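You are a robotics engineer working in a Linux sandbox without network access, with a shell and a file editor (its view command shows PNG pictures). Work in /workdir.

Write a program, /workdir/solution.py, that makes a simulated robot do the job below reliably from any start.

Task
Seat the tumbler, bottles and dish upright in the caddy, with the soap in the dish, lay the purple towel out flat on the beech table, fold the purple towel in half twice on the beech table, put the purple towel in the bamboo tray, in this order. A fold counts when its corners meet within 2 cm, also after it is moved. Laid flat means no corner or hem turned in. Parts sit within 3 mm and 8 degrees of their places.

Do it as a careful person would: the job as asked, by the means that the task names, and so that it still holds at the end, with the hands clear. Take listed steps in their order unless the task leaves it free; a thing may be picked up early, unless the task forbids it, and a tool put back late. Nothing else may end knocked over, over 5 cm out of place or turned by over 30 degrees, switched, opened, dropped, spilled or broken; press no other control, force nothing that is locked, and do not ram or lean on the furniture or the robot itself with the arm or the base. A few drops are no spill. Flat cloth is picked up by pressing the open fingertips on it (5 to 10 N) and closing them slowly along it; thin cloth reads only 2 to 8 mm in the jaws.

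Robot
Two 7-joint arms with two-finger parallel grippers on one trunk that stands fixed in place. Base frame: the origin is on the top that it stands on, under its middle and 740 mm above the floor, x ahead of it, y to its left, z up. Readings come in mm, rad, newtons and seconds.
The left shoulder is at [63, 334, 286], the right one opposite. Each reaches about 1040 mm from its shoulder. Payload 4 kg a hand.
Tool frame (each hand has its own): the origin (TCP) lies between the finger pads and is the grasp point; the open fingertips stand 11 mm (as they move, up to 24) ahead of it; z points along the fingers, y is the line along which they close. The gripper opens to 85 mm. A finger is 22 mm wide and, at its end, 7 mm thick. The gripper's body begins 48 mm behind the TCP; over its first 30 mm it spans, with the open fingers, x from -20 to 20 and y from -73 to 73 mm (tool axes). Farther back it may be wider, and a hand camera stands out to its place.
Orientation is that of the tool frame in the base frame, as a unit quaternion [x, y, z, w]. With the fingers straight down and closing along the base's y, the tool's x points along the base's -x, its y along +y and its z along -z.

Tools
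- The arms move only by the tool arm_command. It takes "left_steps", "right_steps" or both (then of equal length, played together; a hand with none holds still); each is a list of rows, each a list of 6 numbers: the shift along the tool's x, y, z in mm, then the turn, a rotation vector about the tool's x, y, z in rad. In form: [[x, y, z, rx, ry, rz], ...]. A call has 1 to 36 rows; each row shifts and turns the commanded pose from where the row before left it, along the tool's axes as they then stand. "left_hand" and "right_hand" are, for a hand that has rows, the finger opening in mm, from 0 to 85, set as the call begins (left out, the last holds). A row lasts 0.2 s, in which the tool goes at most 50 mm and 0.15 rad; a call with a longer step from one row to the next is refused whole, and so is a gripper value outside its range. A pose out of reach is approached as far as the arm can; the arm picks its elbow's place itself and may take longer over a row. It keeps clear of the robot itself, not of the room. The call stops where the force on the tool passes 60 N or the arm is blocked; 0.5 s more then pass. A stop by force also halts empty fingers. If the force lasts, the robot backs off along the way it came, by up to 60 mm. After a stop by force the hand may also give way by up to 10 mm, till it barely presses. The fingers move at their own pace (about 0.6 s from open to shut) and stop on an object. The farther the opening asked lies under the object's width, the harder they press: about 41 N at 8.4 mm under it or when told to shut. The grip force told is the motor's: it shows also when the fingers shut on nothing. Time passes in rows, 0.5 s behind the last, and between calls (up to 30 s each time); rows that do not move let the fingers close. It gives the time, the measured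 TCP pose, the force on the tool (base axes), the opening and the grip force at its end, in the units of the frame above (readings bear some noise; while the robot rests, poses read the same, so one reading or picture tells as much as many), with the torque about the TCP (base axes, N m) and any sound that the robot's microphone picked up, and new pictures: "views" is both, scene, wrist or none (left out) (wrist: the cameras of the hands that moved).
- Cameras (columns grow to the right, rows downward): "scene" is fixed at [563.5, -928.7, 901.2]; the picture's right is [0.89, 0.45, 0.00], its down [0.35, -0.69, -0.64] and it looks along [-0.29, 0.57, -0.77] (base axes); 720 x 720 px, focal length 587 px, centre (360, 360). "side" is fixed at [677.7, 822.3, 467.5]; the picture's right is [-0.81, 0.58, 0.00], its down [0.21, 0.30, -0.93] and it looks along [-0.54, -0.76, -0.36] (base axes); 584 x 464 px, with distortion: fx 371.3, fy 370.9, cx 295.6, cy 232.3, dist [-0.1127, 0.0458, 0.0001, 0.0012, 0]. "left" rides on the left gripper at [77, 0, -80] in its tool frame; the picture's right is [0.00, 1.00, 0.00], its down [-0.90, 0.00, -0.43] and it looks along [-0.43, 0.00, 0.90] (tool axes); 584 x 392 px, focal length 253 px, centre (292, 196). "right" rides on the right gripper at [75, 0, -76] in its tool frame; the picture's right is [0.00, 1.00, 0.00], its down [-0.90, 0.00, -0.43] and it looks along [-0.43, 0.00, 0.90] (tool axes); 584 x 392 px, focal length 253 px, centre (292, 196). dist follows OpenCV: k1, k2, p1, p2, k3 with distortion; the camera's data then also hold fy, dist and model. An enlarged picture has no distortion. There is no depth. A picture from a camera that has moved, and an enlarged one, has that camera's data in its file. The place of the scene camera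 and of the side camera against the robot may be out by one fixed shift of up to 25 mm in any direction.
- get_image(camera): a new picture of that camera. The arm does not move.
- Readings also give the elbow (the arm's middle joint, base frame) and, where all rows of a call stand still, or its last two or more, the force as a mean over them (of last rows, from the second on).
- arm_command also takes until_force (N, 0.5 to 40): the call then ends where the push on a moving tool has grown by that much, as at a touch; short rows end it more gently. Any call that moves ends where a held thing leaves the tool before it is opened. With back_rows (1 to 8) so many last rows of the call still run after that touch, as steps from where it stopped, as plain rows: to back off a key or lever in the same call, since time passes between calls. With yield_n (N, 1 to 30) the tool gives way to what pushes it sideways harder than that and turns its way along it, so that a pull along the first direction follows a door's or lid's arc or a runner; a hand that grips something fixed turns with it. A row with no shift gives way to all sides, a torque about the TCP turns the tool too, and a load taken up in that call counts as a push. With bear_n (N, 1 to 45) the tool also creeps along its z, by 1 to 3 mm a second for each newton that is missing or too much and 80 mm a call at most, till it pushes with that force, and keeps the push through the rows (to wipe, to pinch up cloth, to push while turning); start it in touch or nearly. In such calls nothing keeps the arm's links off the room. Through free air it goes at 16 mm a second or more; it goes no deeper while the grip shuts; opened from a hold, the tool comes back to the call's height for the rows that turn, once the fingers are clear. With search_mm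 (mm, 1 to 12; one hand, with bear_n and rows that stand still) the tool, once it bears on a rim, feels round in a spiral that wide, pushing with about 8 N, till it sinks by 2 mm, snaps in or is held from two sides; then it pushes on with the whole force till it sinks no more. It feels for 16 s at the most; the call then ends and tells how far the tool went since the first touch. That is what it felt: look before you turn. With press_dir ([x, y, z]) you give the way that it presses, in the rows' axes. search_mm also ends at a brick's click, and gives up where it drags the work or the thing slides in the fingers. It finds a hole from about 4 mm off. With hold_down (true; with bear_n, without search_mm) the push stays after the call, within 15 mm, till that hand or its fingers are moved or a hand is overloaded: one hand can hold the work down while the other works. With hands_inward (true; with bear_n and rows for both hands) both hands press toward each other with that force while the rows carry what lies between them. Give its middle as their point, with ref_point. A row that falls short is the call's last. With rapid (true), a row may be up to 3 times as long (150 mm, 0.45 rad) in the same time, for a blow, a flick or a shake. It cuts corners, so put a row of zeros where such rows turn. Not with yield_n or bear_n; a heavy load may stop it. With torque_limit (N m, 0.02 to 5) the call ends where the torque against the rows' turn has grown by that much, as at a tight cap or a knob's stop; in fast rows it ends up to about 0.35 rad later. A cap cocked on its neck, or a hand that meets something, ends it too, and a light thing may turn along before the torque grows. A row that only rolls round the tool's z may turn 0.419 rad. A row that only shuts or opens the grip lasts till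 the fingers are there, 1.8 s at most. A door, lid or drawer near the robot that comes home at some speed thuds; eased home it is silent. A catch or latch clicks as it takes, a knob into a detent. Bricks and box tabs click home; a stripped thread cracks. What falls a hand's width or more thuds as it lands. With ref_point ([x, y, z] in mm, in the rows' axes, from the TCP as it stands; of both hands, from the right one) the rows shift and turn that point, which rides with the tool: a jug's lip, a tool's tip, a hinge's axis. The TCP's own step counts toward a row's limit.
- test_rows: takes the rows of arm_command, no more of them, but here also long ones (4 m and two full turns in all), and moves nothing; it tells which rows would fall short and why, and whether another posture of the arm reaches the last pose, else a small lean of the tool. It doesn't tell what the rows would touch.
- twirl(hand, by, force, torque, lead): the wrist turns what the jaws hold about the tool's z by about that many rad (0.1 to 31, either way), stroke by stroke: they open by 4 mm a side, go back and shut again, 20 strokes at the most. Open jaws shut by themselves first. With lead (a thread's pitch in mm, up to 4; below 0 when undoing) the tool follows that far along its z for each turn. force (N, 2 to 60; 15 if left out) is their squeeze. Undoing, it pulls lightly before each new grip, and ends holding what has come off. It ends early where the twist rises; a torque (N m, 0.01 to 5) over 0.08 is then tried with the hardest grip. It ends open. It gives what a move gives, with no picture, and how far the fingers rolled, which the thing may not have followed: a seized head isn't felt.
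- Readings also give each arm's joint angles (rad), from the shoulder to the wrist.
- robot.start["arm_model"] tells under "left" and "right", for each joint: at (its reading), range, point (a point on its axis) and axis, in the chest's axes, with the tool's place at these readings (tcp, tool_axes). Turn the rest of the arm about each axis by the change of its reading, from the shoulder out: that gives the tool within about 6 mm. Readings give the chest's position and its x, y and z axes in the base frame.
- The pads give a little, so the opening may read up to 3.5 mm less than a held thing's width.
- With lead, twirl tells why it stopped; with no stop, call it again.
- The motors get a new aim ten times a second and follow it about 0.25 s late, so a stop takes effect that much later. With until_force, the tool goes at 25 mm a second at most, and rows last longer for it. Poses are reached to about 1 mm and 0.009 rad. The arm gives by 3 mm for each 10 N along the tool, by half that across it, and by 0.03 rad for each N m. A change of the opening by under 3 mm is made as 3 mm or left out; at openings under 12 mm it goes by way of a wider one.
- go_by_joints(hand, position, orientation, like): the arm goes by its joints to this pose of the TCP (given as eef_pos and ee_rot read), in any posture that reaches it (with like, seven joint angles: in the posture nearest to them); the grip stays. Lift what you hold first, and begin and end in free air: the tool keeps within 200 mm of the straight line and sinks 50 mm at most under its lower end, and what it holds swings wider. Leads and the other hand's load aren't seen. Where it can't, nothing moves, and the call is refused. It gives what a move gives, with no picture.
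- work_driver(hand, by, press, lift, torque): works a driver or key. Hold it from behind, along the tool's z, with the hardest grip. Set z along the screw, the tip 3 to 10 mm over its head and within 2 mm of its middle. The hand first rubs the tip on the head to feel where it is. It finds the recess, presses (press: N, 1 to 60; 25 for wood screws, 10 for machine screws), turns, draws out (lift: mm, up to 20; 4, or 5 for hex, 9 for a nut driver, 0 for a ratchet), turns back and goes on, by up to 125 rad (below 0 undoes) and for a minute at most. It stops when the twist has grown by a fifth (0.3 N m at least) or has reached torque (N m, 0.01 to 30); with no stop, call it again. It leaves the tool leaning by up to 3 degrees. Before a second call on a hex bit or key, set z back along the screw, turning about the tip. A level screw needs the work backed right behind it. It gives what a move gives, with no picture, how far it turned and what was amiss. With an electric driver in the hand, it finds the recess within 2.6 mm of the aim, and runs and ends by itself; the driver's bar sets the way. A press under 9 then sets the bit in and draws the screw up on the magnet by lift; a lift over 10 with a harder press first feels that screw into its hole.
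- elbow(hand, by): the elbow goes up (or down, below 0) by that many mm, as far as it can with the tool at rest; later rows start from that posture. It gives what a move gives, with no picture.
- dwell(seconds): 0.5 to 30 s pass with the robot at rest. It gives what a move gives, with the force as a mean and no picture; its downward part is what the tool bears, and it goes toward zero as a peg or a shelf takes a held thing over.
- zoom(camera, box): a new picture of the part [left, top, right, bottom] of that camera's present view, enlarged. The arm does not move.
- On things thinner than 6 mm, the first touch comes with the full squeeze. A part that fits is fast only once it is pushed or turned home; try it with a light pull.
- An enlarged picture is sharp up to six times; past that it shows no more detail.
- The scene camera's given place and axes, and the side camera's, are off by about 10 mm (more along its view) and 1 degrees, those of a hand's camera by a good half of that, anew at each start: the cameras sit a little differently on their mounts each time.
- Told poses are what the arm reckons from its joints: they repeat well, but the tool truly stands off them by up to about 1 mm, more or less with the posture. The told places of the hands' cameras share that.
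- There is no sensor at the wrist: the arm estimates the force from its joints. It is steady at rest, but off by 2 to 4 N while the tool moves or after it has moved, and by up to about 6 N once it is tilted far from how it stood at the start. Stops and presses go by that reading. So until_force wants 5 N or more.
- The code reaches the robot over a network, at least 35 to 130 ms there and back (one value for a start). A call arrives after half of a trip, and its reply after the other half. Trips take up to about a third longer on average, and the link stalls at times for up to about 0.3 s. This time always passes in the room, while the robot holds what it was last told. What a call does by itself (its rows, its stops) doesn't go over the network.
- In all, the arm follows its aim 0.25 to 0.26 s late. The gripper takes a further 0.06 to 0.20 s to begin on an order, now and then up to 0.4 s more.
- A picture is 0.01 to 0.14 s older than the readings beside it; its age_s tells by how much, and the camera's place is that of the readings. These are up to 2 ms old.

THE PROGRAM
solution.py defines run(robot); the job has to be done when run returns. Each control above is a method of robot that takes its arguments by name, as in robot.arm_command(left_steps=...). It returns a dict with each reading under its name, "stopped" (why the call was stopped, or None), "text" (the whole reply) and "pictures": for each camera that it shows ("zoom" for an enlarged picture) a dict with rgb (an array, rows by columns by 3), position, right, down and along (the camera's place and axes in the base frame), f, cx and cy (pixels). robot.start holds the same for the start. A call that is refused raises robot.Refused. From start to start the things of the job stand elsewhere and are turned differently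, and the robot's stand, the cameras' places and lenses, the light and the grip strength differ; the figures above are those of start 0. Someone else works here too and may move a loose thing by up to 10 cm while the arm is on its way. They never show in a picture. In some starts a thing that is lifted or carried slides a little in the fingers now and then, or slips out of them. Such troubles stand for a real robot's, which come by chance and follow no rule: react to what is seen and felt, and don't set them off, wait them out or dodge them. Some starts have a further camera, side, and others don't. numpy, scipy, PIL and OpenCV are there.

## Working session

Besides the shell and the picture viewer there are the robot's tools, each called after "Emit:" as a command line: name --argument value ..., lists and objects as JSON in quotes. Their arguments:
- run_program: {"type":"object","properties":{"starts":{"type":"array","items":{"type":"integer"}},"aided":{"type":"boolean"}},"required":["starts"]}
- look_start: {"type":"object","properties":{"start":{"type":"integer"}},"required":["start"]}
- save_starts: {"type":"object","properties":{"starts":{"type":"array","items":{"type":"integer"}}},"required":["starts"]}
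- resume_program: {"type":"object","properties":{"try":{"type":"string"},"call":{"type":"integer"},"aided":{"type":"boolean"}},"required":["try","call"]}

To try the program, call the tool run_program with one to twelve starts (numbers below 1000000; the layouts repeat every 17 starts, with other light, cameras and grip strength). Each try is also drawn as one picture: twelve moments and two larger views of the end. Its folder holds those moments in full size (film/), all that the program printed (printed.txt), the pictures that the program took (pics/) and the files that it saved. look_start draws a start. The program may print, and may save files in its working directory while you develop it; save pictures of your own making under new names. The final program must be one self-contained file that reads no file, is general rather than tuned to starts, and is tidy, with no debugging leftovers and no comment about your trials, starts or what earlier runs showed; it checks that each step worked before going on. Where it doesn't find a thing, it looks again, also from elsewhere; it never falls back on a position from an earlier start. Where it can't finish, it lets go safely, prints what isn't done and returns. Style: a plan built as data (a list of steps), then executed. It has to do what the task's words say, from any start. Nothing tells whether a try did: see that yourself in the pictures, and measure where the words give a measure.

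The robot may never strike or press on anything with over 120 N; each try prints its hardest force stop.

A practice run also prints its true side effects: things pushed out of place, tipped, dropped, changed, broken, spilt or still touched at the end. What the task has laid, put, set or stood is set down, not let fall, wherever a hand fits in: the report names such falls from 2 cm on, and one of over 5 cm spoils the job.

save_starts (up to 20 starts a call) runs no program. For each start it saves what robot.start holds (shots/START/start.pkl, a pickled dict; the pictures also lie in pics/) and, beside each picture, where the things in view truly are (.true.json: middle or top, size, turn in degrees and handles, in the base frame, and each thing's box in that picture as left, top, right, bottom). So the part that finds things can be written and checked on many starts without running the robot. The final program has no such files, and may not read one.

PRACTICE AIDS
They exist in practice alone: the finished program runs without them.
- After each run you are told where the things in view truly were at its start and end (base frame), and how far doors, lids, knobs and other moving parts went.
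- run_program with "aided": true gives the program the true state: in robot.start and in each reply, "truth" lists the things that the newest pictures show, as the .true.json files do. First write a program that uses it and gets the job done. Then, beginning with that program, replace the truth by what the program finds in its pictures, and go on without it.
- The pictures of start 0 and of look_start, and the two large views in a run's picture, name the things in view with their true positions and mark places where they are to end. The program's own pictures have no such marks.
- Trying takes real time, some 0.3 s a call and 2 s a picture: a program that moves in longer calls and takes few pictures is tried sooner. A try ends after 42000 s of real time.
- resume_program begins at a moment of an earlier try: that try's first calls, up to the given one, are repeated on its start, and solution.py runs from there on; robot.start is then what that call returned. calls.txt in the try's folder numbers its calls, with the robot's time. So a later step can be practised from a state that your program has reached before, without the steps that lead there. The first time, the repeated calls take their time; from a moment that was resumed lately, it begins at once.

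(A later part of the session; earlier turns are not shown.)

```bash
cd /workdir; for s in 0 1 2; do echo "=== $s"; cut -c1-260 runs/007_start$s/log.txt; done
```

```text
=== 0
shut t=11.2 real=70 l [ 201.7 -141.6   38.9] F[0.1, -0.1, 8.9] w8.1 [[410, -126, 3], [229, -203, 3], [199, -136, 11], [427, -67, 4]] 0.25
SHORT left [ 404.2 -234.8  593.5] [ 400.  -235.   600.    89.8   21.7  -36. ] g: 85.1
right_grip_force: 0.2
right_joint angles: [-0.232, 0.117, 0.037, 1.756, -0.005, 1.264, 0.62]
right_elbow: [107.0, -347.2, 704.1]
left joints allow a turn about the tool's z of: [2.618, -3.665]
chest position: [-0.1, -0.0, 285.8]
chest axes: [[1.0, 0.0, 0.0], [0.0, 1.0, 0.0], [0.0, 0.0, 1.0]]
hang t=15.0 real=121 l [ 404.2 -234.8  593.5] F[-3.9, -0.9, -0.3] w7.1 [[411, -288, 155], [395, -314, 419], [412, -246, 568], [444, -214, 161]] 0.1
tip t=22.4 real=196 [[400, -184, 6], [342, 89, 3], [418, 74, 28], [372, -77, 3]] 0.31
shut t=26.7 real=228 r [ 416.1 -147.4   27.4] F[0.9, -0.4, 6.8] w4.8 [[400, -180, 27], [342, 86, 3], [417, 72, 27], [378, -80, 3]] 0.27
hang t=30.4 real=286 r [399.7  65.9 616. ] F[1.1, 0.4, -1.6] w4.8 [[387, 36, 600], [427, 68, 176], [393, 162, 97], [502, 79, 395]] 0.12
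shut t=42.2 real=451 l [387.9  61.7  28.7] F[-1.4, -1.0, 8.3] w4.4 [[388, -348, 234], [397, -137, 3], [400, 110, 11], [380, -282, 16]] 0.33
diag t=45.3 real=501 l [330.8 157.  355.4] F[0.0, -0.3, 0.8] w4.4 r [ 329.7 -288.7  359.5] F[1.9, 0.0, -1.5] w4.4 [[314, -322, 361], [338, 90, 122], [345, 205, 338], [321, -220, 109]] 0.26
ears t=55.9 real=641 r [ 519.4 -288.8  159.8] F[2.5, -0.2, -0.6] w4.4 [[504, -322, 161], [404, 84, 3], [518, 187, 43], [449, -214, 7]] 0.34
A 0 C 2 B 3
shut t=61.5 real=717 l [ 463.4 -176.1   31. ] F[-0.8, -0.3, 8.4] w0.0 [[504, -323, 161], [402, 60, 3], [498, 179, 33], [433, -227, 11]] 0.35
hang2 t=65.9 real=778 l [188.1  86.  536.1] F[1.3, -0.9, 0.1] w0.0 r [ 190.2 -144.9  540.6] F[0.8, 0.1, -2.6] w4.4 [[175, -178, 536], [206, -182, 90], [158, -71, 3], [288, -64, 311]] 0.1
edge t=75.4 real=858 [[509, -189, 21], [280, -126, 3], [220, -28, 3], [555, -159, 2]] 0.33
SHORT left [286.8  15.9 215.8] [259.4 -27.3 200.  180.    0.    0. ] -0.159, 1.937, 0.04, 0.988, -0.827]
right_elbow: [136.1, -280.0, 696.9]
left joints allow a turn about the tool's z of: [4.712, -0.175]
right joints allow a turn about the tool's z of: [2.443, -0.349]
chest position: [-0.1, -0.0, 285.8]
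chest axes: [[1.0, 0.0, 0.0], [0.0, 1.0, 0.0], [0.0, 0.0, 1.0]]
SHORT right [308.7 -81.9 214.3] [298.6 -91.2 200.  180.    0.    0. ] -0.159, 1.937, 0.04, 0.988, -0.827]
right_elbow: [136.1, -280.0, 696.9]
left joints allow a turn about the tool's z of: [4.712, -0.175]
right joints allow a turn about the tool's z of: [2.443, -0.349]
chest position: [-0.1, -0.0, 285.8]
chest axes: [[1.0, 0.0, 0.0], [0.0, 1.0, 0.0], [0.0, 0.0, 1.0]]
SHORT left [271.5   3.6 174.9] [259.4 -27.3  24.7 211.5   0.9   0.5] 0.197, 2.025, 0.038, 0.824, -0.595]
right_elbow: [160.8, -270.0, 690.0]
left joints allow a turn about the tool's z of: [3.316, -0.349]
right joints allow a turn about the tool's z of: [3.491, -5.061]
chest position: [-0.1, -0.0, 285.8]
chest axes: [[1.0, 0.0, 0.0], [0.0, 1.0, 0.0], [0.0, 0.0, 1.0]]
SHORT right [312.1 -84.3 170.4] [298.6 -91.2  24.7 211.5   0.9   0.5] 0.197, 2.025, 0.038, 0.824, -0.595]
right_elbow: [160.8, -270.0, 690.0]
left joints allow a turn about the tool's z of: [3.316, -0.349]
right joints allow a turn about the tool's z of: [3.491, -5.061]
chest position: [-0.1, -0.0, 285.8]
chest axes: [[1.0, 0.0, 0.0], [0.0, 1.0, 0.0], [0.0, 0.0, 1.0]]
shut t=82.7 real=883 l [274.5  -0.2 176.3] F[-8.0, -4.9, -2.2] w0.0 r [308.6 -83.1 165.2] F[9.1, 3.6, 2.5] w0.0 [[509, -189, 21], [280, -126, 3], [220, -28, 3], [555, -159, 2]] 0.33
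SHORT left [589.9   3.6 507.9] [610.    7.5 520.  180.   23.3 -13.7] 0.059, 0.436, 0.044, 1.766, -0.503]
right_elbow: [274.0, -238.0, 636.0]
left joints allow a turn about the tool's z of: [3.665, -2.443]
right joints allow a turn about the tool's z of: [2.618, -3.665]
chest position: [-0.1, -0.0, 285.8]
chest axes: [[1.0, 0.0, 0.0], [0.0, 1.0, 0.0], [0.0, 0.0, 1.0]]
SHORT right [607.4 -67.3 510. ] [610.  -67.5 520.  180.   21.7  10.3] 0.059, 0.436, 0.044, 1.766, -0.503]
right_elbow: [274.0, -238.0, 636.0]
left joints allow a turn about the tool's z of: [3.665, -2.443]
right joints allow a turn about the tool's z of: [2.618, -3.665]
chest position: [-0.1, -0.0, 285.8]
chest axes: [[1.0, 0.0, 0.0], [0.0, 1.0, 0.0], [0.0, 0.0, 1.0]]
hang3 t=86.4 real=902 l [589.9   3.6 507.9] F[-38.1, -13.7, -14.4] w0.0 r [607.4 -67.3 510. ] F[37.6, 9.9, 13.4] w0.0 [[509, -189, 21], [280, -126, 3], [220, -28, 3], [555, -159, 2]] 0.33
SHORT left [455.5   2.5 252. ] [ 92.    7.5  36.  176.    0.   -0. ]  -0.086, 1.529, 0.023, 1.121, -0.599]
right_elbow: [215.0, -259.0, 670.9]
left joints allow a turn about the tool's z of: [4.538, -2.793]
right joints allow a turn about the tool's z of: [0.0, -4.538]
chest position: [-0.1, -0.0, 285.8]
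chest axes: [[1.0, 0.0, 0.0], [0.0, 1.0, 0.0], [0.0, 0.0, 1.0]]
SHORT right [478.3 -83.2 247.5] [ 92.  -67.5  36.  177.4   0.    0. ]  -0.086, 1.529, 0.023, 1.121, -0.599]
right_elbow: [215.0, -259.0, 670.9]
left joints allow a turn about the tool's z of: [4.538, -2.793]
right joints allow a turn about the tool's z of: [0.0, -4.538]
chest position: [-0.1, -0.0, 285.8]
chest axes: [[1.0, 0.0, 0.0], [0.0, 1.0, 0.0], [0.0, 0.0, 1.0]]
laid t=89.3 real=913 l [455.5   2.5 252. ] F[-30.2, 15.1, -2.2] w0.0 r [478.3 -83.2 247.5] F[33.0, -17.6, 3.9] w0.0 [[509, -189, 21], [280, -126, 3], [220, -28, 3], [555, -159, 2]] 0.33
SHORT left [431.2 243.6 296. ] [420. 260. 300. 180.   0.   0.]  1.749, 0.038, 1.389, -2.155]
right_elbow: [60.0, -337.0, 707.1]
left joints allow a turn about the tool's z of: [4.538, -2.793]
right joints allow a turn about the tool's z of: [0.873, -5.061]
chest position: [-0.1, -0.0, 285.8]
chest axes: [[1.0, 0.0001, 0.0], [-0.0001, 1.0, 0.0], [0.0, 0.0, 1.0]]
SHORT right [ 315.1 -152.   345.7] [ 330. -160.  350.   90.    0.    0.]  1.749, 0.038, 1.389, -2.155]
right_elbow: [60.0, -337.0, 707.1]
left joints allow a turn about the tool's z of: [4.538, -2.793]
right joints allow a turn about the tool's z of: [0.873, -5.061]
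chest position: [-0.1, -0.0, 285.8]
chest axes: [[1.0, 0.0001, 0.0], [-0.0001, 1.0, 0.0], [0.0, 0.0, 1.0]]
FLAT t=94.3 real=930 [[509, -189, 21], [280, -126, 3], [220, -28, 3], [555, -159, 2]] 0.33
shut t=104.3 real=1006 l [270.3 -86.   38.5] F[0.5, 0.7, 11.5] w12.9 r [ 513.5 -167.3   32.4] F[-1.3, -2.7, 8.6] w8.1 [[504, -187, 5], [277, -129, 2], [262, -34, 3], [540, -149, 2]] 0.28
hang4 t=107.7 real=1074 l [218.2  98.2 256.8] F[0.2, -2.5, -0.5] w11.5 r [ 219.6 -156.9  255.7] F[1.1, 1.8, -2.1] w7.6 [[210, -177, 230], [180, 41, 215], [191, 63, 125], [272, -121, 33]] 0.17
SHORT left [509.8  97.1  44.4] [510.   99.1  38.  250.6   0.    0. ] , 1.707, 0.311, 0.71, 0.623]
right_elbow: [350.9, -285.1, 586.0]
left joints allow a turn about the tool's z of: [5.585, -2.094]
right joints allow a turn about the tool's z of: [4.887, -3.142]
chest position: [-0.2, -0.0, 285.8]
chest axes: [[1.0, 0.0, 0.0003], [0.0, 1.0, 0.0], [-0.0003, 0.0, 1.0]]
laid t=111.3 real=1145 l [509.8  97.1  44.4] F[-5.3, -3.2, 15.2] w11.5 r [ 509.3 -161.2   37.5] F[-0.6, 0.4, 0.6] w7.6 [[500, -181, 11], [459, 56, 29], [389, 74, 7], [346, -113, 7]] 0.31
SHORT left [417.6 262.7 288. ] [420. 260. 300. 180.   0.   0.] .278, 1.712, -0.091, 1.148, -2.016]
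right_elbow: [154.3, -251.1, 688.0]
left joints allow a turn about the tool's z of: [4.363, -2.793]
right joints allow a turn about the tool's z of: [2.094, -6.283]
chest position: [-0.1, -0.0, 285.8]
chest axes: [[1.0, 0.0, 0.0], [0.0, 1.0, 0.0], [0.0, 0.0, 1.0]]
FOLD1 t=119.4 real=1233 [[582, -207, 22], [450, 57, 31], [385, 73, 5], [348, -115, 7]] 0.36
len 105.03695788501646 114.44450457930266
SHORT left [501.9  56.4 223.6] [528.8 -29.6 200.   90.    0.    0. ]  1.297, 0.098, 1.201, 0.171]
right_elbow: [296.9, -252.1, 625.1]
left joints allow a turn about the tool's z of: [3.142, -0.175]
right joints allow a turn about the tool's z of: [1.571, -3.491]
chest position: [-0.1, -0.0, 285.8]
chest axes: [[1.0, -0.0001, 0.0], [0.0001, 1.0, 0.0], [0.0, 0.0, 1.0]]
SHORT right [532.9 -57.3 210.9] [565.6 -21.9 200.  270.    0.    0. ]  1.297, 0.098, 1.201, 0.171]
right_elbow: [296.9, -252.1, 625.1]
left joints allow a turn about the tool's z of: [3.142, -0.175]
right joints allow a turn about the tool's z of: [1.571, -3.491]
chest position: [-0.1, -0.0, 285.8]
chest axes: [[1.0, -0.0001, 0.0], [0.0001, 1.0, 0.0], [0.0, 0.0, 1.0]]
STOP stopped in row 1 (left hand): the arm was blocked (hand on the other arm); the commanded pose is now the measured one
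shut t=126.0 real=1259 l [501.6  55.5 221.4] F[-0.8, -2.0, 1.6] w0.0 r [532.3 -57.5 209. ] F[0.3, -0.9, -0.7] w0.0 [[582, -207, 22], [450, 57, 31], [385, 73, 5], [348, -115, 7]] 0.36
SHORT left [528.4  28.1 174.9] [ 569.8 -160.   159.   115.9    0.     0. ] he arm would meet the other arm; short by 8.0 mm and 0.0 rad)
left joints allow a turn about the tool's z of: [3.316, 0.0]
right joints allow a turn about the tool's z of: [1.745, 0.0]
chest position: [-0.1, -0.0, 285.8]
chest axes: [[1.0, 0.0, 0.0], [0.0, 1.0, 0.0], [0.0, 0.0, 1.0]]
stops so far: 1
SHORT right [545.5 -69.4 167.2] [ 532.2 -160.   159.   223.2    0.     0. ] he arm would meet the other arm; short by 8.0 mm and 0.0 rad)
left joints allow a turn about the tool's z of: [3.316, 0.0]
right joints allow a turn about the tool's z of: [1.745, 0.0]
chest position: [-0.1, -0.0, 285.8]
chest axes: [[1.0, 0.0, 0.0], [0.0, 1.0, 0.0], [0.0, 0.0, 1.0]]
stops so far: 1
hang5 t=129.7 real=1280 l [528.4  28.1 174.9] F[-15.6, 28.8, 5.8] w0.0 r [545.5 -69.4 167.2] F[17.3, -30.4, -7.2] w0.0 [[582, -207, 22], [450, 57, 31], [385, 73, 5], [348, -115, 7]] 0.36
SHORT left [526.5  25.5 173.7] [569.8  40.   48.  115.2   0.    0. ]  0.059, 1.1, 0.215]
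right_elbow: [319.8, -265.8, 610.1]
left joints allow a turn about the tool's z of: [3.316, -2.967]
right joints allow a turn about the tool's z of: [4.014, -3.491]
chest position: [-0.1, -0.0, 285.8]
chest axes: [[1.0, 0.0, 0.0], [0.0, 1.0, 0.0], [0.0, 0.0, 1.0]]
stops so far: 1
SHORT right [543.1 -75.9 165.5] [532.2  40.   48.  220.7   0.    0. ]  0.059, 1.1, 0.215]
right_elbow: [319.8, -265.8, 610.1]
left joints allow a turn about the tool's z of: [3.316, -2.967]
right joints allow a turn about the tool's z of: [4.014, -3.491]
chest position: [-0.1, -0.0, 285.8]
chest axes: [[1.0, 0.0, 0.0], [0.0, 1.0, 0.0], [0.0, 0.0, 1.0]]
stops so far: 1
laid t=130.6 real=1283 l [526.5  25.5 173.7] F[-16.5, 23.6, 5.3] w0.0 r [543.1 -75.9 165.5] F[18.0, -24.4, -5.3] w0.0 [[582, -207, 22], [450, 57, 31], [385, 73, 5], [348, -115, 7]] 0.36
SHORT left [532.7  37.6 236.8] [450. 280. 300.  90.   0.   0.]  would meet the other arm; short by 7.0 mm and 0.0 rad)
left joints allow a turn about the tool's z of: [3.142, -0.349]
right joints allow a turn about the tool's z of: [0.698, -3.665]
chest position: [-0.1, -0.0, 285.8]
chest axes: [[1.0, 0.0, 0.0], [0.0, 1.0, 0.0], [0.0, 0.0, 1.0]]
stops so far: 1
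SHORT right [538.9 -59.7 228.7] [551.  20. 170. 270.   0.   0.]  would meet the other arm; short by 7.0 mm and 0.0 rad)
left joints allow a turn about the tool's z of: [3.142, -0.349]
right joints allow a turn about the tool's z of: [0.698, -3.665]
chest position: [-0.1, -0.0, 285.8]
chest axes: [[1.0, 0.0, 0.0], [0.0, 1.0, 0.0], [0.0, 0.0, 1.0]]
stops so far: 1
FOLD2 t=135.9 real=1307 [[582, -207, 22], [450, 57, 31], [385, 73, 5], [348, -115, 7]] 0.36
=== 1
shut t=10.1 real=49 l [406.4 -96.8  29.6] F[0.3, -1.0, 8.0] w7.6 [[421, -126, 3], [247, -200, 3], [181, -142, 14], [421, -71, 3]] 0.26
SHORT left [ 402.8 -234.7  593.4] [ 400.  -235.   600.    89.5   21.7  -36. ] ning: 85.2
right_grip_force: 0.1
right_joint angles: [-0.384, 0.129, -0.14, 1.744, 0.021, 1.271, 0.585]
right_elbow: [108.0, -355.1, 703.1]
left joints allow a turn about the tool's z of: [2.443, -3.84]
chest position: [0.2, 0.1, 285.8]
chest axes: [[1.0, 0.0, 0.0], [0.0, 1.0, 0.0], [0.0, 0.0, 1.0]]
hang t=14.3 real=106 l [ 402.8 -234.7  593.4] F[-0.1, 0.3, -2.4] w7.6 [[415, -270, 377], [357, -273, 116], [439, -198, 185], [431, -239, 554]] 0.12
tip t=21.8 real=175 [[393, 61, 7], [355, -164, 8], [384, 28, 3], [435, 179, 42]] 0.37
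shut t=29.8 real=256 r [ 363.2 -122.9   27.5] F[0.2, -1.5, 8.0] w5.5 [[393, 61, 7], [356, -155, 25], [384, 28, 3], [435, 179, 42]] 0.33
SHORT right [402.6  66.2 613.9] [400.   65.  620.  259.9  19.6  22.7] 4, -0.55, 0.574, 0.286, 1.747, 0.433]
right_elbow: [177.0, -255.9, 682.8]
left joints allow a turn about the tool's z of: [1.571, -5.585]
right joints allow a turn about the tool's z of: [3.491, -2.618]
chest position: [0.2, 0.1, 285.8]
chest axes: [[1.0, 0.0, 0.0], [0.0, 1.0, 0.0], [0.0, 0.0, 1.0]]
hang t=33.3 real=311 r [402.6  66.2 613.9] F[2.2, 0.0, -2.9] w5.5 [[439, 41, 163], [397, 38, 597], [378, 119, 375], [350, 136, 77]] 0.11
shut t=47.5 real=509 l [380.   41.4  27.3] F[-0.5, -1.3, 8.3] w5.2 [[401, -110, 3], [397, -347, 252], [399, -338, 3], [389, 72, 23]] 0.38
diag t=50.9 real=563 l [328.6 168.5 356.9] F[0.2, -1.7, -0.6] w5.2 r [ 330.  -298.8  360.2] F[0.6, 1.2, -3.2] w5.2 [[318, 75, 105], [325, -331, 358], [286, -210, 107], [339, 199, 352]] 0.26
ears t=61.9 real=695 r [ 520.  -298.8  160.3] F[-0.7, 0.3, -2.4] w5.2 [[436, 79, 3], [515, -331, 159], [388, -195, 3], [524, 161, 64]] 0.35
A 1 C 3 B 2
shut t=65.8 real=746 l [ 429.2 -194.3   27. ] F[0.5, 0.8, 8.7] w4.8 [[436, 68, 3], [515, -331, 159], [393, -199, 27], [521, 160, 57]] 0.33
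hang2 t=70.0 real=803 l [189.7  83.6 534.7] F[-1.0, -9.8, -1.4] w4.8 r [ 188.8 -143.3  542.2] F[1.6, 8.5, 0.6] w5.2 [[236, 52, 189], [194, -161, 499], [153, 80, 533], [131, 7, 84]] 0.1
STOP stopped in row 4 (right hand): the held thing left the tool; the commanded pose is now the measured one
edge t=76.2 real=847 [[232, 70, 2], [395, 78, 20], [222, 19, 36], [230, 42, 3]] 0.15
SHORT left [324.3 118.1 238.8] [258.5  48.1 200.  180.    0.    0. ] w 4 (row 4: the arm would meet the other arm; short by 10.0 mm and 0.0 rad)
left joints allow a turn about the tool's z of: [3.665, -2.967]
right joints allow a turn about the tool's z of: [0.0, -2.618]
chest position: [0.2, 0.1, 285.8]
chest axes: [[1.0, 0.0, 0.0], [0.0, 1.0, 0.0], [0.0, 0.0, 1.0]]
SHORT right [296.8  22.3 237.6] [259.4  60.  200.  180.    0.    0. ] w 4 (row 4: the arm would meet the other arm; short by 10.0 mm and 0.0 rad)
left joints allow a turn about the tool's z of: [3.665, -2.967]
right joints allow a turn about the tool's z of: [0.0, -2.618]
chest position: [0.2, 0.1, 285.8]
chest axes: [[1.0, 0.0, 0.0], [0.0, 1.0, 0.0], [0.0, 0.0, 1.0]]
SHORT left [320.8 119.8 234. ] [258.5  48.1  26.8 175.9   1.   -0.1] , -0.555, 1.738, 0.258, 1.018, -1.269]
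right_elbow: [200.9, -240.0, 672.2]
left joints allow a turn about the tool's z of: [0.698, -2.618]
right joints allow a turn about the tool's z of: [1.92, -1.222]
chest position: [0.2, 0.1, 285.8]
chest axes: [[1.0, 0.0, 0.0], [0.0, 1.0, 0.0], [0.0, 0.0, 1.0]]
SHORT right [290.6  32.1 209.7] [259.4  60.   26.8 175.9   1.   -0.1] , -0.555, 1.738, 0.258, 1.018, -1.269]
right_elbow: [200.9, -240.0, 672.2]
left joints allow a turn about the tool's z of: [0.698, -2.618]
right joints allow a turn about the tool's z of: [1.92, -1.222]
chest position: [0.2, 0.1, 285.8]
chest axes: [[1.0, 0.0, 0.0], [0.0, 1.0, 0.0], [0.0, 0.0, 1.0]]
shut t=80.1 real=861 l [320.9 114.8 236.4] F[3.2, 3.2, -1.4] w0.0 r [291.   34.  204.9] F[-3.8, -3.4, 0.4] w0.0 [[232, 70, 2], [395, 78, 20], [222, 19, 36], [230, 42, 3]] 0.15
SHORT left [320.6 115.7 210.9] [610.  -24.  520.  180.   25.2 -16.2] 2, -0.527, 1.747, 0.29, 0.981, -1.299]
right_elbow: [218.0, -220.9, 659.9]
left joints allow a turn about the tool's z of: [0.698, -2.793]
right joints allow a turn about the tool's z of: [1.92, -1.222]
chest position: [0.2, 0.1, 285.8]
chest axes: [[1.0, 0.0, 0.0], [0.0, 1.0, 0.0], [0.0, 0.0, 1.0]]
SHORT right [291.7  34.6 179.5] [610.  -36.  520.  180.   23.8  12.7] 2, -0.527, 1.747, 0.29, 0.981, -1.299]
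right_elbow: [218.0, -220.9, 659.9]
left joints allow a turn about the tool's z of: [0.698, -2.793]
right joints allow a turn about the tool's z of: [1.92, -1.222]
chest position: [0.2, 0.1, 285.8]
chest axes: [[1.0, 0.0, 0.0], [0.0, 1.0, 0.0], [0.0, 0.0, 1.0]]
hang3 t=80.8 real=868 l [320.6 115.7 210.9] F[2.0, 0.2, -9.2] w0.0 r [291.7  34.6 179.5] F[-1.4, -1.2, 6.8] w0.0 [[232, 70, 2], [395, 78, 20], [222, 19, 36], [230, 42, 3]] 0.15
SHORT left [369.5  94.7 243.2] [ 86.  -24.   36.  181.3   0.   -0. ] w 2 (row 2: the arm would meet the other arm; short by 15.0 mm and 0.0 rad)
left joints allow a turn about the tool's z of: [0.698, -1.92]
right joints allow a turn about the tool's z of: [1.571, -1.92]
chest position: [0.2, 0.1, 285.8]
chest axes: [[1.0, 0.0, 0.0], [0.0, 1.0, 0.0], [0.0, 0.0, 1.0]]
SHORT right [334.4  23.9 210. ] [ 86.  -36.   36.  178.7   0.    0. ] w 2 (row 2: the arm would meet the other arm; short by 15.0 mm and 0.0 rad)
left joints allow a turn about the tool's z of: [0.698, -1.92]
right joints allow a turn about the tool's z of: [1.571, -1.92]
chest position: [0.2, 0.1, 285.8]
chest axes: [[1.0, 0.0, 0.0], [0.0, 1.0, 0.0], [0.0, 0.0, 1.0]]
laid t=81.9 real=875 l [369.5  94.7 243.2] F[0.8, 5.8, -10.1] w0.0 r [334.4  23.9 210. ] F[0.3, -6.0, 8.4] w0.0 [[232, 70, 2], [395, 78, 20], [222, 19, 36], [230, 42, 3]] 0.15
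SHORT left [396.1 103.4 325.2] [420. 260. 300. 180.   0.   0.] 3 (row 3: the arm would meet the other arm; short by 26.0 mm and 0.0 rad)
left joints allow a turn about the tool's z of: [0.873, -0.524]
right joints allow a turn about the tool's z of: [2.269, -4.538]
chest position: [0.2, 0.1, 285.8]
chest axes: [[1.0, 0.0, 0.0], [0.0, 1.0, 0.0], [0.0, 0.0, 1.0]]
SHORT right [363.6  28.8 308.6] [ 330. -160.  350.   90.    0.    0.] 3 (row 3: the arm would meet the other arm; short by 26.0 mm and 0.0 rad)
left joints allow a turn about the tool's z of: [0.873, -0.524]
right joints allow a turn about the tool's z of: [2.269, -4.538]
chest position: [0.2, 0.1, 285.8]
chest axes: [[1.0, 0.0, 0.0], [0.0, 1.0, 0.0], [0.0, 0.0, 1.0]]
FLAT t=84.6 real=887 [[232, 70, 2], [395, 78, 20], [222, 19, 36], [230, 42, 3]] 0.15
STOP stopped in row 2 (right hand): the force on the tool passed its limit at 60 N (the readings are from after the stop); the commanded pose is now the me
SHORT left [362.9  92.5 261.5] [295.6  65.1  22.  116.4   0.4  -0.9] -1.403]
right_elbow: [176.0, -247.9, 682.0]
left joints allow a turn about the tool's z of: [0.698, 0.0]
right joints allow a turn about the tool's z of: [1.92, 0.0]
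chest position: [0.2, 0.1, 285.8]
chest axes: [[1.0, 0.0, 0.0], [0.0, 1.0, 0.0], [0.0, 0.0, 1.0]]
stops so far: 1, the hardest at 60 N
SHORT right [313.6  30.4 244.4] [243.9  39.4  22.  116.4   0.4  -0.9] -1.403]
right_elbow: [176.0, -247.9, 682.0]
left joints allow a turn about the tool's z of: [0.698, 0.0]
right joints allow a turn about the tool's z of: [1.92, 0.0]
chest position: [0.2, 0.1, 285.8]
chest axes: [[1.0, 0.0, 0.0], [0.0, 1.0, 0.0], [0.0, 0.0, 1.0]]
stops so far: 1, the hardest at 60 N
shut t=88.3 real=900 l [362.7  92.3 263.1] F[0.0, -0.5, 0.8] w0.0 r [314.7  29.2 238. ] F[0.5, 0.2, -1.0] w0.0 [[232, 70, 2], [395, 78, 20], [222, 19, 36], [230, 42, 3]] 0.15
SHORT left [359.9  87.9 256.3] [220.   -1.1 254.  168.7   0.   -0. ] ]
right_elbow: [181.0, -248.1, 680.1]
left joints allow a turn about the tool's z of: [0.873, -2.618]
right joints allow a turn about the tool's z of: [1.92, -2.793]
chest position: [0.2, 0.1, 285.8]
chest axes: [[1.0, 0.0, 0.0], [0.0, 1.0, 0.0], [0.0, 0.0, 1.0]]
stops so far: 1, the hardest at 60 N
SHORT right [313.1  15.9 223.4] [220.  -58.9 254.  164.1   0.    0. ] ]
right_elbow: [181.0, -248.1, 680.1]
left joints allow a turn about the tool's z of: [0.873, -2.618]
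right joints allow a turn about the tool's z of: [1.92, -2.793]
chest position: [0.2, 0.1, 285.8]
chest axes: [[1.0, 0.0, 0.0], [0.0, 1.0, 0.0], [0.0, 0.0, 1.0]]
stops so far: 1, the hardest at 60 N
hang4 t=89.9 real=909 l [359.9  87.9 256.3] F[0.2, -0.7, 0.1] w0.0 r [313.1  15.9 223.4] F[-0.1, -0.2, 0.8] w0.0 [[232, 70, 2], [395, 78, 20], [222, 19, 36], [230, 42, 3]] 0.15
SHORT left [329.2  69.2 250.8] [505.   -1.1  38.  168.7   0.    0. ] 
right_elbow: [157.8, -267.1, 689.9]
left joints allow a turn about the tool's z of: [3.665, -2.967]
right joints allow a turn about the tool's z of: [1.745, -3.142]
chest position: [0.2, 0.1, 285.8]
chest axes: [[1.0, 0.0, 0.0], [0.0, 1.0, 0.0], [0.0, 0.0, 1.0]]
stops so far: 1, the hardest at 60 N
SHORT right [281.5  -9.8 226.7] [505.  -58.9  38.  164.2   0.    0. ] 
right_elbow: [157.8, -267.1, 689.9]
left joints allow a turn about the tool's z of: [3.665, -2.967]
right joints allow a turn about the tool's z of: [1.745, -3.142]
chest position: [0.2, 0.1, 285.8]
chest axes: [[1.0, 0.0, 0.0], [0.0, 1.0, 0.0], [0.0, 0.0, 1.0]]
stops so far: 1, the hardest at 60 N
laid t=90.9 real=912 l [329.2  69.2 250.8] F[0.6, -0.5, 1.4] w0.0 r [281.5  -9.8 226.7] F[1.7, -0.5, -0.3] w0.0 [[232, 70, 2], [395, 78, 20], [222, 19, 36], [230, 42, 3]] 0.15
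FOLD1 t=95.8 real=926 [[232, 70, 2], [395, 78, 20], [222, 19, 36], [230, 42, 3]] 0.15
len 32.69921051939826 12.674883966264824
STOP stopped in row 23 (left hand): the arm was blocked (hand on the other arm); the commanded pose is now the measured one
STOP stopped in row 10 (left hand): the arm was blocked (hand on the other arm); the commanded pose is now the measured one
shut t=108.4 real=962 l [269.   75.9 115.1] F[-0.7, -0.9, 0.2] w0.0 r [293.6  -6.9 113. ] F[0.0, -0.2, -1.2] w0.0 [[232, 70, 2], [395, 78, 20], [222, 20, 36], [230, 42, 3]] 0.15
SHORT left [274.9  61.7 112.5] [ 325.9 -160.   154.    41.     0.     0. ] 
right_elbow: [377.0, -294.0, 559.9]
left joints allow a turn about the tool's z of: [1.745, -0.175]
right joints allow a turn about the tool's z of: [0.349, -1.047]
chest position: [0.2, 0.1, 285.8]
chest axes: [[1.0, 0.0, 0.0], [0.0, 1.0, 0.0], [0.0, 0.0, 1.0]]
stops so far: 3, the hardest at 60 N
SHORT right [290.5 -15.3 110.1] [ 258.9 -160.   154.   215.9    0.     0. ] 
right_elbow: [377.0, -294.0, 559.9]
left joints allow a turn about the tool's z of: [1.745, -0.175]
right joints allow a turn about the tool's z of: [0.349, -1.047]
chest position: [0.2, 0.1, 285.8]
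chest axes: [[1.0, 0.0, 0.0], [0.0, 1.0, 0.0], [0.0, 0.0, 1.0]]
stops so far: 3, the hardest at 60 N
hang5 t=109.2 real=968 l [274.9  61.7 112.5] F[-5.4, 6.8, 1.2] w0.0 r [290.5 -15.3 110.1] F[5.5, -7.8, -3.7] w0.0 [[232, 70, 2], [395, 78, 20], [222, 20, 36], [230, 42, 3]] 0.15
SHORT left [275.6  54.8 114.5] [325.9  40.   48.   39.9   0.    0. ] 
right_elbow: [374.2, -300.8, 564.0]
left joints allow a turn about the tool's z of: [2.443, -1.571]
right joints allow a turn about the tool's z of: [2.094, -3.491]
chest position: [0.2, 0.1, 285.8]
chest axes: [[1.0, 0.0, 0.0], [0.0, 1.0, 0.0], [0.0, 0.0, 1.0]]
stops so far: 3, the hardest at 60 N
SHORT right [287.3 -27.3 112.2] [258.9  40.   48.  215.6   0.    0. ] 
right_elbow: [374.2, -300.8, 564.0]
left joints allow a turn about the tool's z of: [2.443, -1.571]
right joints allow a turn about the tool's z of: [2.094, -3.491]
chest position: [0.2, 0.1, 285.8]
chest axes: [[1.0, 0.0, 0.0], [0.0, 1.0, 0.0], [0.0, 0.0, 1.0]]
stops so far: 3, the hardest at 60 N
laid t=110.0 real=971 l [275.6  54.8 114.5] F[-7.4, 1.6, 2.8] w0.0 r [287.3 -27.3 112.2] F[8.5, -0.4, -3.5] w0.0 [[232, 70, 2], [395, 78, 20], [222, 20, 36], [230, 42, 3]] 0.15
FOLD2 t=115.2 real=988 [[232, 70, 2], [395, 78, 20], [222, 20, 36], [230, 42, 3]] 0.15
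=== 2
shut t=10.4 real=58 l [ 370.5 -187.3   35.5] F[-0.3, 0.4, 10.7] w9.6 [[417, -138, 3], [258, -205, 3], [189, -151, 10], [435, -58, 4]] 0.24
SHORT left [ 399.  -238.8  592.8] [ 400.  -235.   600.    90.    21.7  -36. ] ing: 85.1
right_grip_force: 0.1
right_joint angles: [-0.161, 0.12, 0.11, 1.754, -0.01, 1.267, 0.616]
right_elbow: [110.0, -344.2, 702.9]
left joints allow a turn about the tool's z of: [2.618, -3.665]
chest position: [-0.1, -0.1, 285.9]
chest axes: [[1.0, 0.0, 0.0], [0.0, 1.0, 0.0], [0.0, 0.0, 1.0]]
hang t=13.6 real=104 l [ 399.  -238.8  592.8] F[2.7, 0.1, -2.4] w6.9 [[457, -214, 546], [465, -212, 220], [398, -246, 102], [351, -242, 336]] 0.11
tip t=20.3 real=165 [[495, 148, 32], [474, -42, 3], [408, -127, 3], [405, 139, 3]] 0.31
shut t=27.8 real=247 r [397.7 -88.3  30.4] F[-0.2, -0.2, 8.4] w6.3 [[494, 148, 31], [463, -54, 3], [394, -123, 3], [405, 139, 3]] 0.29
hang t=31.2 real=299 r [404.6  64.5 618.1] F[-1.3, -1.6, 0.4] w5.9 [[382, 190, 139], [433, 48, 596], [443, 18, 560], [407, 96, 153]] 0.09
shut t=43.3 real=469 l [385.7  61.   29. ] F[0.5, -2.2, 9.0] w8.2 [[390, 99, 21], [420, -330, 127], [414, -384, 146], [371, 15, 2]] 0.33
diag t=45.9 real=518 l [329.8 138.4 358.3] F[0.6, -0.9, 0.4] w7.9 r [ 330.3 -268.6  360.2] F[-0.7, 0.6, 1.3] w5.9 [[332, 177, 351], [349, -267, 282], [352, -327, 300], [345, 129, 161]] 0.27
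ears t=55.0 real=643 r [ 519.1 -268.3  159.4] F[0.9, 0.3, -0.2] w5.9 [[496, 152, 73], [525, -272, 82], [538, -331, 105], [464, 119, 3]] 0.32
A 2 C 0 B 1
```

```bash
cd /workdir; for s in 3 5 6; do echo "=== $s"; grep -E '^(shut|hang|tip|diag|ears|A |edge|laid|FLAT|FOLD|STOP|len)' runs/007_start$s/log.txt | sed -E 's/real=[0-9]+ //; s/F\[[^]]*\] //g; s/  +/ /g' | cut -c1-190; done; ls runs/007_start3 runs/007_start3/film
```

```text
=== 3
shut t=10.3 l [408.3 -98. 30.1] w8.5 [[428, -129, 3], [247, -200, 3], [181, -142, 14], [424, -71, 3]] 0.26
hang t=13.9 l [ 401.9 -234.5 593.6] w7.5 [[390, -273, 377], [343, -258, 114], [430, -211, 181], [431, -238, 553]] 0.12
tip t=20.9 [[393, 58, 12], [368, -167, 5], [353, -2, 3], [443, 153, 58]] 0.32
shut t=25.1 r [ 381.7 -128.5 27.6] w4.0 [[393, 58, 12], [379, -159, 26], [354, -3, 3], [443, 153, 58]] 0.29
hang t=28.7 r [401. 65. 616.8] w4.0 [[405, 4, 171], [400, 37, 603], [413, 98, 375], [446, 197, 86]] 0.14
shut t=43.8 l [406.2 65.2 28.6] w6.0 [[367, -102, 3], [399, -344, 241], [391, -334, 3], [424, 97, 21]] 0.35
diag t=46.5 l [329.6 165. 356.8] w5.5 r [ 330.3 -294.9 360.5] w4.0 [[338, 81, 105], [328, -326, 359], [331, -214, 104], [350, 196, 347]] 0.26
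ears t=56.3 r [ 519.8 -295.2 160.1] w4.0 [[440, 83, 3], [517, -326, 159], [401, -200, 3], [536, 172, 37]] 0.34
A 1 C 3 B 2
shut t=60.7 l [ 441. -195.6 27.3] w4.8 [[440, 73, 3], [517, -326, 159], [407, -206, 26], [535, 164, 40]] 0.31
hang2 t=64.9 l [186.9 78.4 537. ] w4.8 r [ 188.5 -140.9 542.7] w4.0 [[190, 90, 199], [186, -171, 536], [153, 68, 536], [127, 32, 95]] 0.11
edge t=73.5 [[371, 81, 6], [469, -62, 49], [495, 184, 52], [343, 21, 5]] 0.27
shut t=78.0 l [407.4 102.9 232.5] w0.0 r [379.8 13. 194.3] w0.0 [[371, 81, 6], [469, -62, 49], [495, 184, 52], [343, 21, 5]] 0.27
hang3 t=85.2 l [616.1 -8.2 521.2] w0.0 r [594.2 -56. 506.8] w0.0 [[371, 81, 6], [469, -62, 49], [495, 184, 52], [343, 21, 5]] 0.27
STOP stopped in row 4 (right hand): the arm was blocked (hand on the other arm); the commanded pose is now the measured one
laid t=86.5 l [618.1 -10.6 466.2] w0.0 r [591.8 -64.9 457.8] w0.0 [[371, 81, 6], [469, -62, 49], [495, 184, 52], [343, 21, 5]] 0.27
FLAT t=90.8 [[371, 81, 6], [469, -62, 49], [495, 184, 52], [343, 21, 5]] 0.27
shut t=97.9 l [437.8 105.2 24.1] w0.0 r [398. 16.6 38.2] w14.8 [[380, 68, 3], [461, -57, 48], [492, 181, 54], [342, 14, 5]] 0.24
STOP stopped in row 9 (left hand): the arm was blocked (hand on the other arm); the commanded pose is now the measured one
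hang4 t=100.2 l [334.9 28.4 142.2] w0.0 r [293.6 -83.7 151.2] w8.8 [[247, -50, 96], [396, -138, 58], [353, 121, 18], [216, -58, 51]] 0.24
laid t=104.6 l [517.8 34.6 28.9] w0.0 r [501.6 -80.1 50.3] w8.8 [[425, -69, 37], [406, -117, 3], [353, 111, 3], [387, -16, 49]] 0.24
FOLD1 t=109.3 [[445, -43, 18], [406, -118, 3], [355, 112, 3], [437, -11, 8]] 0.32
len 27.261964857708737 128.83523022243392
STOP stopped in row 21 (left hand): the arm was blocked (hand on the other arm); the commanded pose is now the measured one
STOP stopped in row 6 (left hand): the arm was blocked (hand on the other arm); the commanded pose is now the measured one
shut t=117.1 l [503. 56.3 156. ] w0.0 r [468.7 -47.4 136.4] w0.0 [[445, -43, 18], [406, -118, 3], [355, 112, 3], [437, -11, 8]] 0.32
hang5 t=118.1 l [510.9 36.5 137.7] w0.0 r [470.5 -56.9 117.8] w0.0 [[445, -43, 18], [406, -118, 3], [355, 112, 3], [437, -11, 8]] 0.32
laid t=119.0 l [509.7 27.8 138.7] w0.0 r [469.9 -65.5 119.2] w0.0 [[445, -43, 18], [406, -118, 3], [355, 112, 3], [437, -11, 8]] 0.32
FOLD2 t=124.6 [[445, -43, 18], [406, -118, 3], [355, 112, 3], [437, -11, 8]] 0.32
=== 5
shut t=10.2 l [ 201.7 -142.8 38.5] w8.3 [[411, -127, 3], [227, -204, 3], [199, -136, 15], [427, -66, 3]] 0.26
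hang t=13.9 l [ 401.9 -235.3 593.7] w7.7 [[400, -276, 152], [395, -310, 416], [408, -243, 572], [417, -203, 162]] 0.1
tip t=21.0 [[426, -163, 5], [313, 104, 3], [513, 81, 14], [350, -86, 4]] 0.32
shut t=25.2 r [ 430.8 -122.2 27.1] w4.8 [[426, -162, 24], [312, 97, 3], [513, 83, 13], [367, -91, 4]] 0.29
hang t=28.8 r [403.2 63.9 616.3] w4.4 [[396, 32, 594], [410, 29, 178], [346, 222, 132], [495, 109, 389]] 0.12
shut t=44.4 l [382.3 110.9 27.5] w6.5 [[391, -352, 192], [386, -43, 3], [393, 152, 24], [396, -300, 5]] 0.37
diag t=46.9 l [329.4 142.6 356.4] w6.5 r [ 330.4 -271.9 360.2] w4.4 [[319, -311, 356], [322, 97, 120], [340, 185, 354], [315, -218, 104]] 0.25
ears t=56.1 r [ 520.4 -271.7 159.9] w4.4 [[509, -310, 156], [417, 86, 3], [555, 179, 3], [396, -208, 5]] 0.38
A 0 C 2 B 3
shut t=61.1 l [ 434.6 -197.4 27.6] w3.6 [[509, -310, 156], [414, 79, 3], [554, 179, 3], [402, -208, 22]] 0.37
hang2 t=65.3 l [191.4 83.5 538.5] w3.6 r [ 188.9 -143.5 540.4] w4.4 [[178, -181, 530], [153, 16, 155], [153, 4, 61], [159, 73, 533]] 0.09
edge t=74.6 [[483, -193, 6], [380, 37, 3], [282, -7, 3], [424, 36, 20]] 0.32
shut t=79.1 l [383.5 40.6 217.1] w0.0 r [328.6 -34.7 200.2] w0.0 [[483, -193, 6], [380, 37, 3], [282, -7, 3], [424, 36, 20]] 0.32
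hang3 t=82.9 l [617.6 7. 522.5] w0.0 r [596. -47.6 515.6] w0.0 [[483, -193, 6], [380, 37, 3], [282, -7, 3], [424, 36, 20]] 0.32
laid t=88.4 l [493.7 5.8 273.5] w0.0 r [469.4 -67.6 279.5] w0.0 [[483, -193, 6], [380, 37, 3], [282, -7, 3], [424, 36, 20]] 0.32
FLAT t=94.1 [[483, -193, 6], [380, 37, 3], [282, -7, 3], [424, 36, 20]] 0.32
STOP stopped in row 3 (left hand): the arm was blocked (hand on the other arm); the commanded pose is now the measured one
shut t=103.9 l [405.3 40.7 161.8] w0.0 r [386.9 -93.4 163.6] w0.0 [[483, -193, 6], [380, 37, 3], [282, -7, 3], [424, 36, 20]] 0.32
hang4 t=106.2 l [220. 36.8 247.3] w0.0 r [212.4 -80.2 248.8] w0.0 [[483, -193, 6], [380, 37, 3], [282, -7, 3], [424, 36, 20]] 0.32
laid t=107.2 l [224.3 38.6 242. ] w0.0 r [214.7 -80.4 243.3] w0.0 [[483, -193, 6], [380, 37, 3], [282, -7, 3], [424, 36, 20]] 0.32
STOP stopped in row 4 (left hand): the arm was blocked (hand on the other arm); the commanded pose is now the measured one
FOLD1 t=110.0 [[483, -193, 6], [380, 37, 3], [282, -7, 3], [424, 36, 20]] 0.32
len 112.64211024301702 -13.705091219713585
shut t=120.5 l [356.2 -27.8 28.1] w5.3 r [523.7 -47.8 38.7] w18.4 [[434, -151, 3], [391, 29, 3], [302, -16, 3], [434, 20, 24]] 0.27
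STOP stopped in row 2 (left hand): the arm was blocked (arm near the other arm); the commanded pose is now the measured one
hang5 t=121.4 l [363.9 -28.2 29.4] w4.8 r [515.2 -47.9 41.5] w17.7 [[414, -141, 25], [392, 31, 3], [311, -16, 3], [433, 24, 22]] 0.26
laid t=122.5 l [379.7 -47.8 43.2] w4.4 r [495.7 -68.1 55.4] w17.2 [[394, -150, 23], [388, 26, 3], [336, -20, 3], [428, 16, 21]] 0.24
STOP stopped in row 7 (left hand): the arm was blocked (hand on the other arm); the commanded pose is now the measured one
FOLD2 t=129.0 [[399, -168, 26], [388, 25, 3], [287, -22, 5], [433, 16, 18]] 0.31
=== 6
shut t=10.1 l [ 369.6 -187.1 35.2] w10.0 [[410, -138, 3], [264, -209, 3], [193, -155, 4], [434, -60, 5]] 0.24
hang t=13.2 l [ 399.2 -236.7 593.6] w9.5 [[449, -217, 538], [477, -151, 243], [356, -265, 131], [373, -215, 337]] 0.1
tip t=20.4 [[471, 170, 52], [428, 81, 3], [372, -121, 4], [417, 128, 4]] 0.29
shut t=28.1 r [391.3 -84.9 27.1] w6.0 [[471, 170, 52], [428, 81, 3], [367, -113, 24], [417, 128, 4]] 0.26
hang t=31.7 r [399.8 63.4 615.1] w4.8 [[437, 170, 92], [367, 77, 378], [378, 43, 593], [443, 70, 176]] 0.11
shut t=47.6 l [421. 54.5 27.4] w6.0 [[444, 83, 21], [366, -295, 5], [378, -341, 234], [392, -99, 3]] 0.39
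diag t=50.9 l [329.3 160.7 356.7] w6.0 r [ 329.7 -292.3 359.9] w4.8 [[353, 189, 351], [320, -211, 105], [304, -318, 356], [345, 83, 103]] 0.25
ears t=61.0 r [ 518.3 -292.1 160.9] w4.8 [[532, 197, 51], [393, -212, 8], [493, -318, 157], [448, 84, 3]] 0.39
A 2 C 0 B 1
shut t=68.7 l [ 433.1 -204.4 27.9] w6.0 [[522, 184, 43], [403, -214, 24], [493, -318, 157], [435, 66, 3]] 0.37
hang2 t=72.9 l [188.6 82.5 536.1] w8.0 r [ 189.6 -138.6 541.3] w4.8 [[122, 33, 80], [156, 71, 524], [164, -163, 531], [186, -88, 179]] 0.11
edge t=83.0 [[279, 25, 4], [511, 79, 28], [428, -190, 3], [453, -79, 3]] 0.33
shut t=92.2 l [309.7 43.4 27.3] w0.0 r [460.9 -43.1 39. ] w3.2 [[270, 27, 3], [483, 82, 28], [429, -193, 3], [442, -67, 2]] 0.31
hang3 t=96.2 l [611.2 56.6 513.9] w0.0 r [ 610.6 -116.5 514.6] w2.8 [[743, -84, 17], [613, -83, 407], [543, -38, 385], [702, -121, -14]] 0.14
laid t=101.6 l [93.4 57.6 35.3] w0.0 r [ 93.1 -114.5 34.7] w2.8 [[581, -143, 16], [164, -64, 10], [127, -8, 4], [596, -153, -5]] 0.4
FLAT t=106.7 [[578, -143, 16], [169, -48, 9], [139, 11, 3], [594, -153, -3]] 0.4
shut t=117.3 l [180.1 -29.3 28.5] w5.2 r [ 563. -138.9 32.8] w7.2 [[565, -131, 50], [182, -52, 15], [182, -8, 2], [604, -156, -5]] 0.37
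hang4 t=121.1 l [218.2 176.2 243.6] w4.8 r [ 219.3 -235.5 239.7] w5.5 [[221, -228, 256], [140, 73, 3], [222, 197, 206], [244, -241, 138]] 0.22
laid t=124.4 l [499.3 173. 60. ] w4.5 r [ 497.4 -237. 37.5] w5.5 [[509, -229, 52], [247, 77, 3], [481, 195, 30], [417, -240, 13]] 0.43
FOLD1 t=132.1 [[532, -264, 38], [247, 77, 3], [513, 165, 55], [416, -241, 14]] 0.49
len 139.7167653820464 140.5163673318993
STOP stopped in row 1 (left hand): the arm was blocked (hand on the other arm); the commanded pose is now the measured one
shut t=140.9 l [513.1 48.6 218.4] w0.0 r [556. -60.7 209. ] w0.0 [[532, -264, 38], [247, 77, 3], [513, 165, 55], [416, -241, 14]] 0.49
hang5 t=142.2 l [536.3 31. 171.2] w0.0 r [564. -66.6 164.6] w0.0 [[532, -264, 38], [247, 77, 3], [513, 165, 55], [416, -241, 14]] 0.49
laid t=143.1 l [535.6 26.5 170.8] w0.0 r [561.6 -74.1 164.2] w0.0 [[532, -264, 38], [247, 77, 3], [513, 165, 55], [416, -241, 14]] 0.49
FOLD2 t=147.0 [[532, -264, 38], [247, 77, 3], [513, 165, 55], [416, -241, 14]] 0.49
runs/007_start3:
a_heap.pkl
a_heap.png
b_tip.pkl
b_tip.png
c_tip.pkl
c_tip.png
calls.txt
d_diag.pkl
d_diag.png
e_ear.pkl
e_ear.png
f_hang.pkl
f_hang.png
film
film.png
g_edge.pkl
g_edge.png
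h_hang.pkl
h_hang.png
i_flat.pkl
i_flat.png
j_flat.pkl
j_flat.png
k_hang.pkl
k_hang.png
l_fold1.pkl
l_fold1.png
log.txt
m_hang.pkl
m_hang.png
n_fold2.pkl
n_fold2.png
o_fold2.pkl
o_fold2.png
pics
printed.txt
solution.py

runs/007_start3/film:
00_0s.png
01_14s.png
02_29s.png
03_36s.png
04_52s.png
05_65s.png
06_77s.png
07_85s.png
08_98s.png
09_106s.png
10_125s.png
11_125s.png
```

```bash
cd /workdir; cat dev/mont.py; python dev/mont.py /tmp/m.png 4 0.62 runs/007_start{1,3,5,6}/d_diag.png runs/007_start{1,3,5,6}/f_hang.png
```

```text
import sys, cv2, numpy as np
# mont.py out cols scale files...
out, cols, sc = sys.argv[1], int(sys.argv[2]), float(sys.argv[3])
ims=[]
for f in sys.argv[4:]:
    im=cv2.imread(f)
    im=cv2.resize(im,None,fx=sc,fy=sc,interpolation=cv2.INTER_AREA if sc<1 else cv2.INTER_CUBIC)
    cv2.putText(im,f.split('/')[-1][:-4],(3,14),0,0.5,(0,255,255),1)
    ims.append(im)
h=max(i.shape[0] for i in ims); w=max(i.shape[1] for i in ims)
rows=(len(ims)+cols-1)//cols
W=np.zeros((rows*h,cols*w,3),np.uint8)
for k,i in enumerate(ims): W[k//cols*h:k//cols*h+i.shape[0],k%cols*w:k%cols*w+i.shape[1]]=i
cv2.imwrite(out,W)
```

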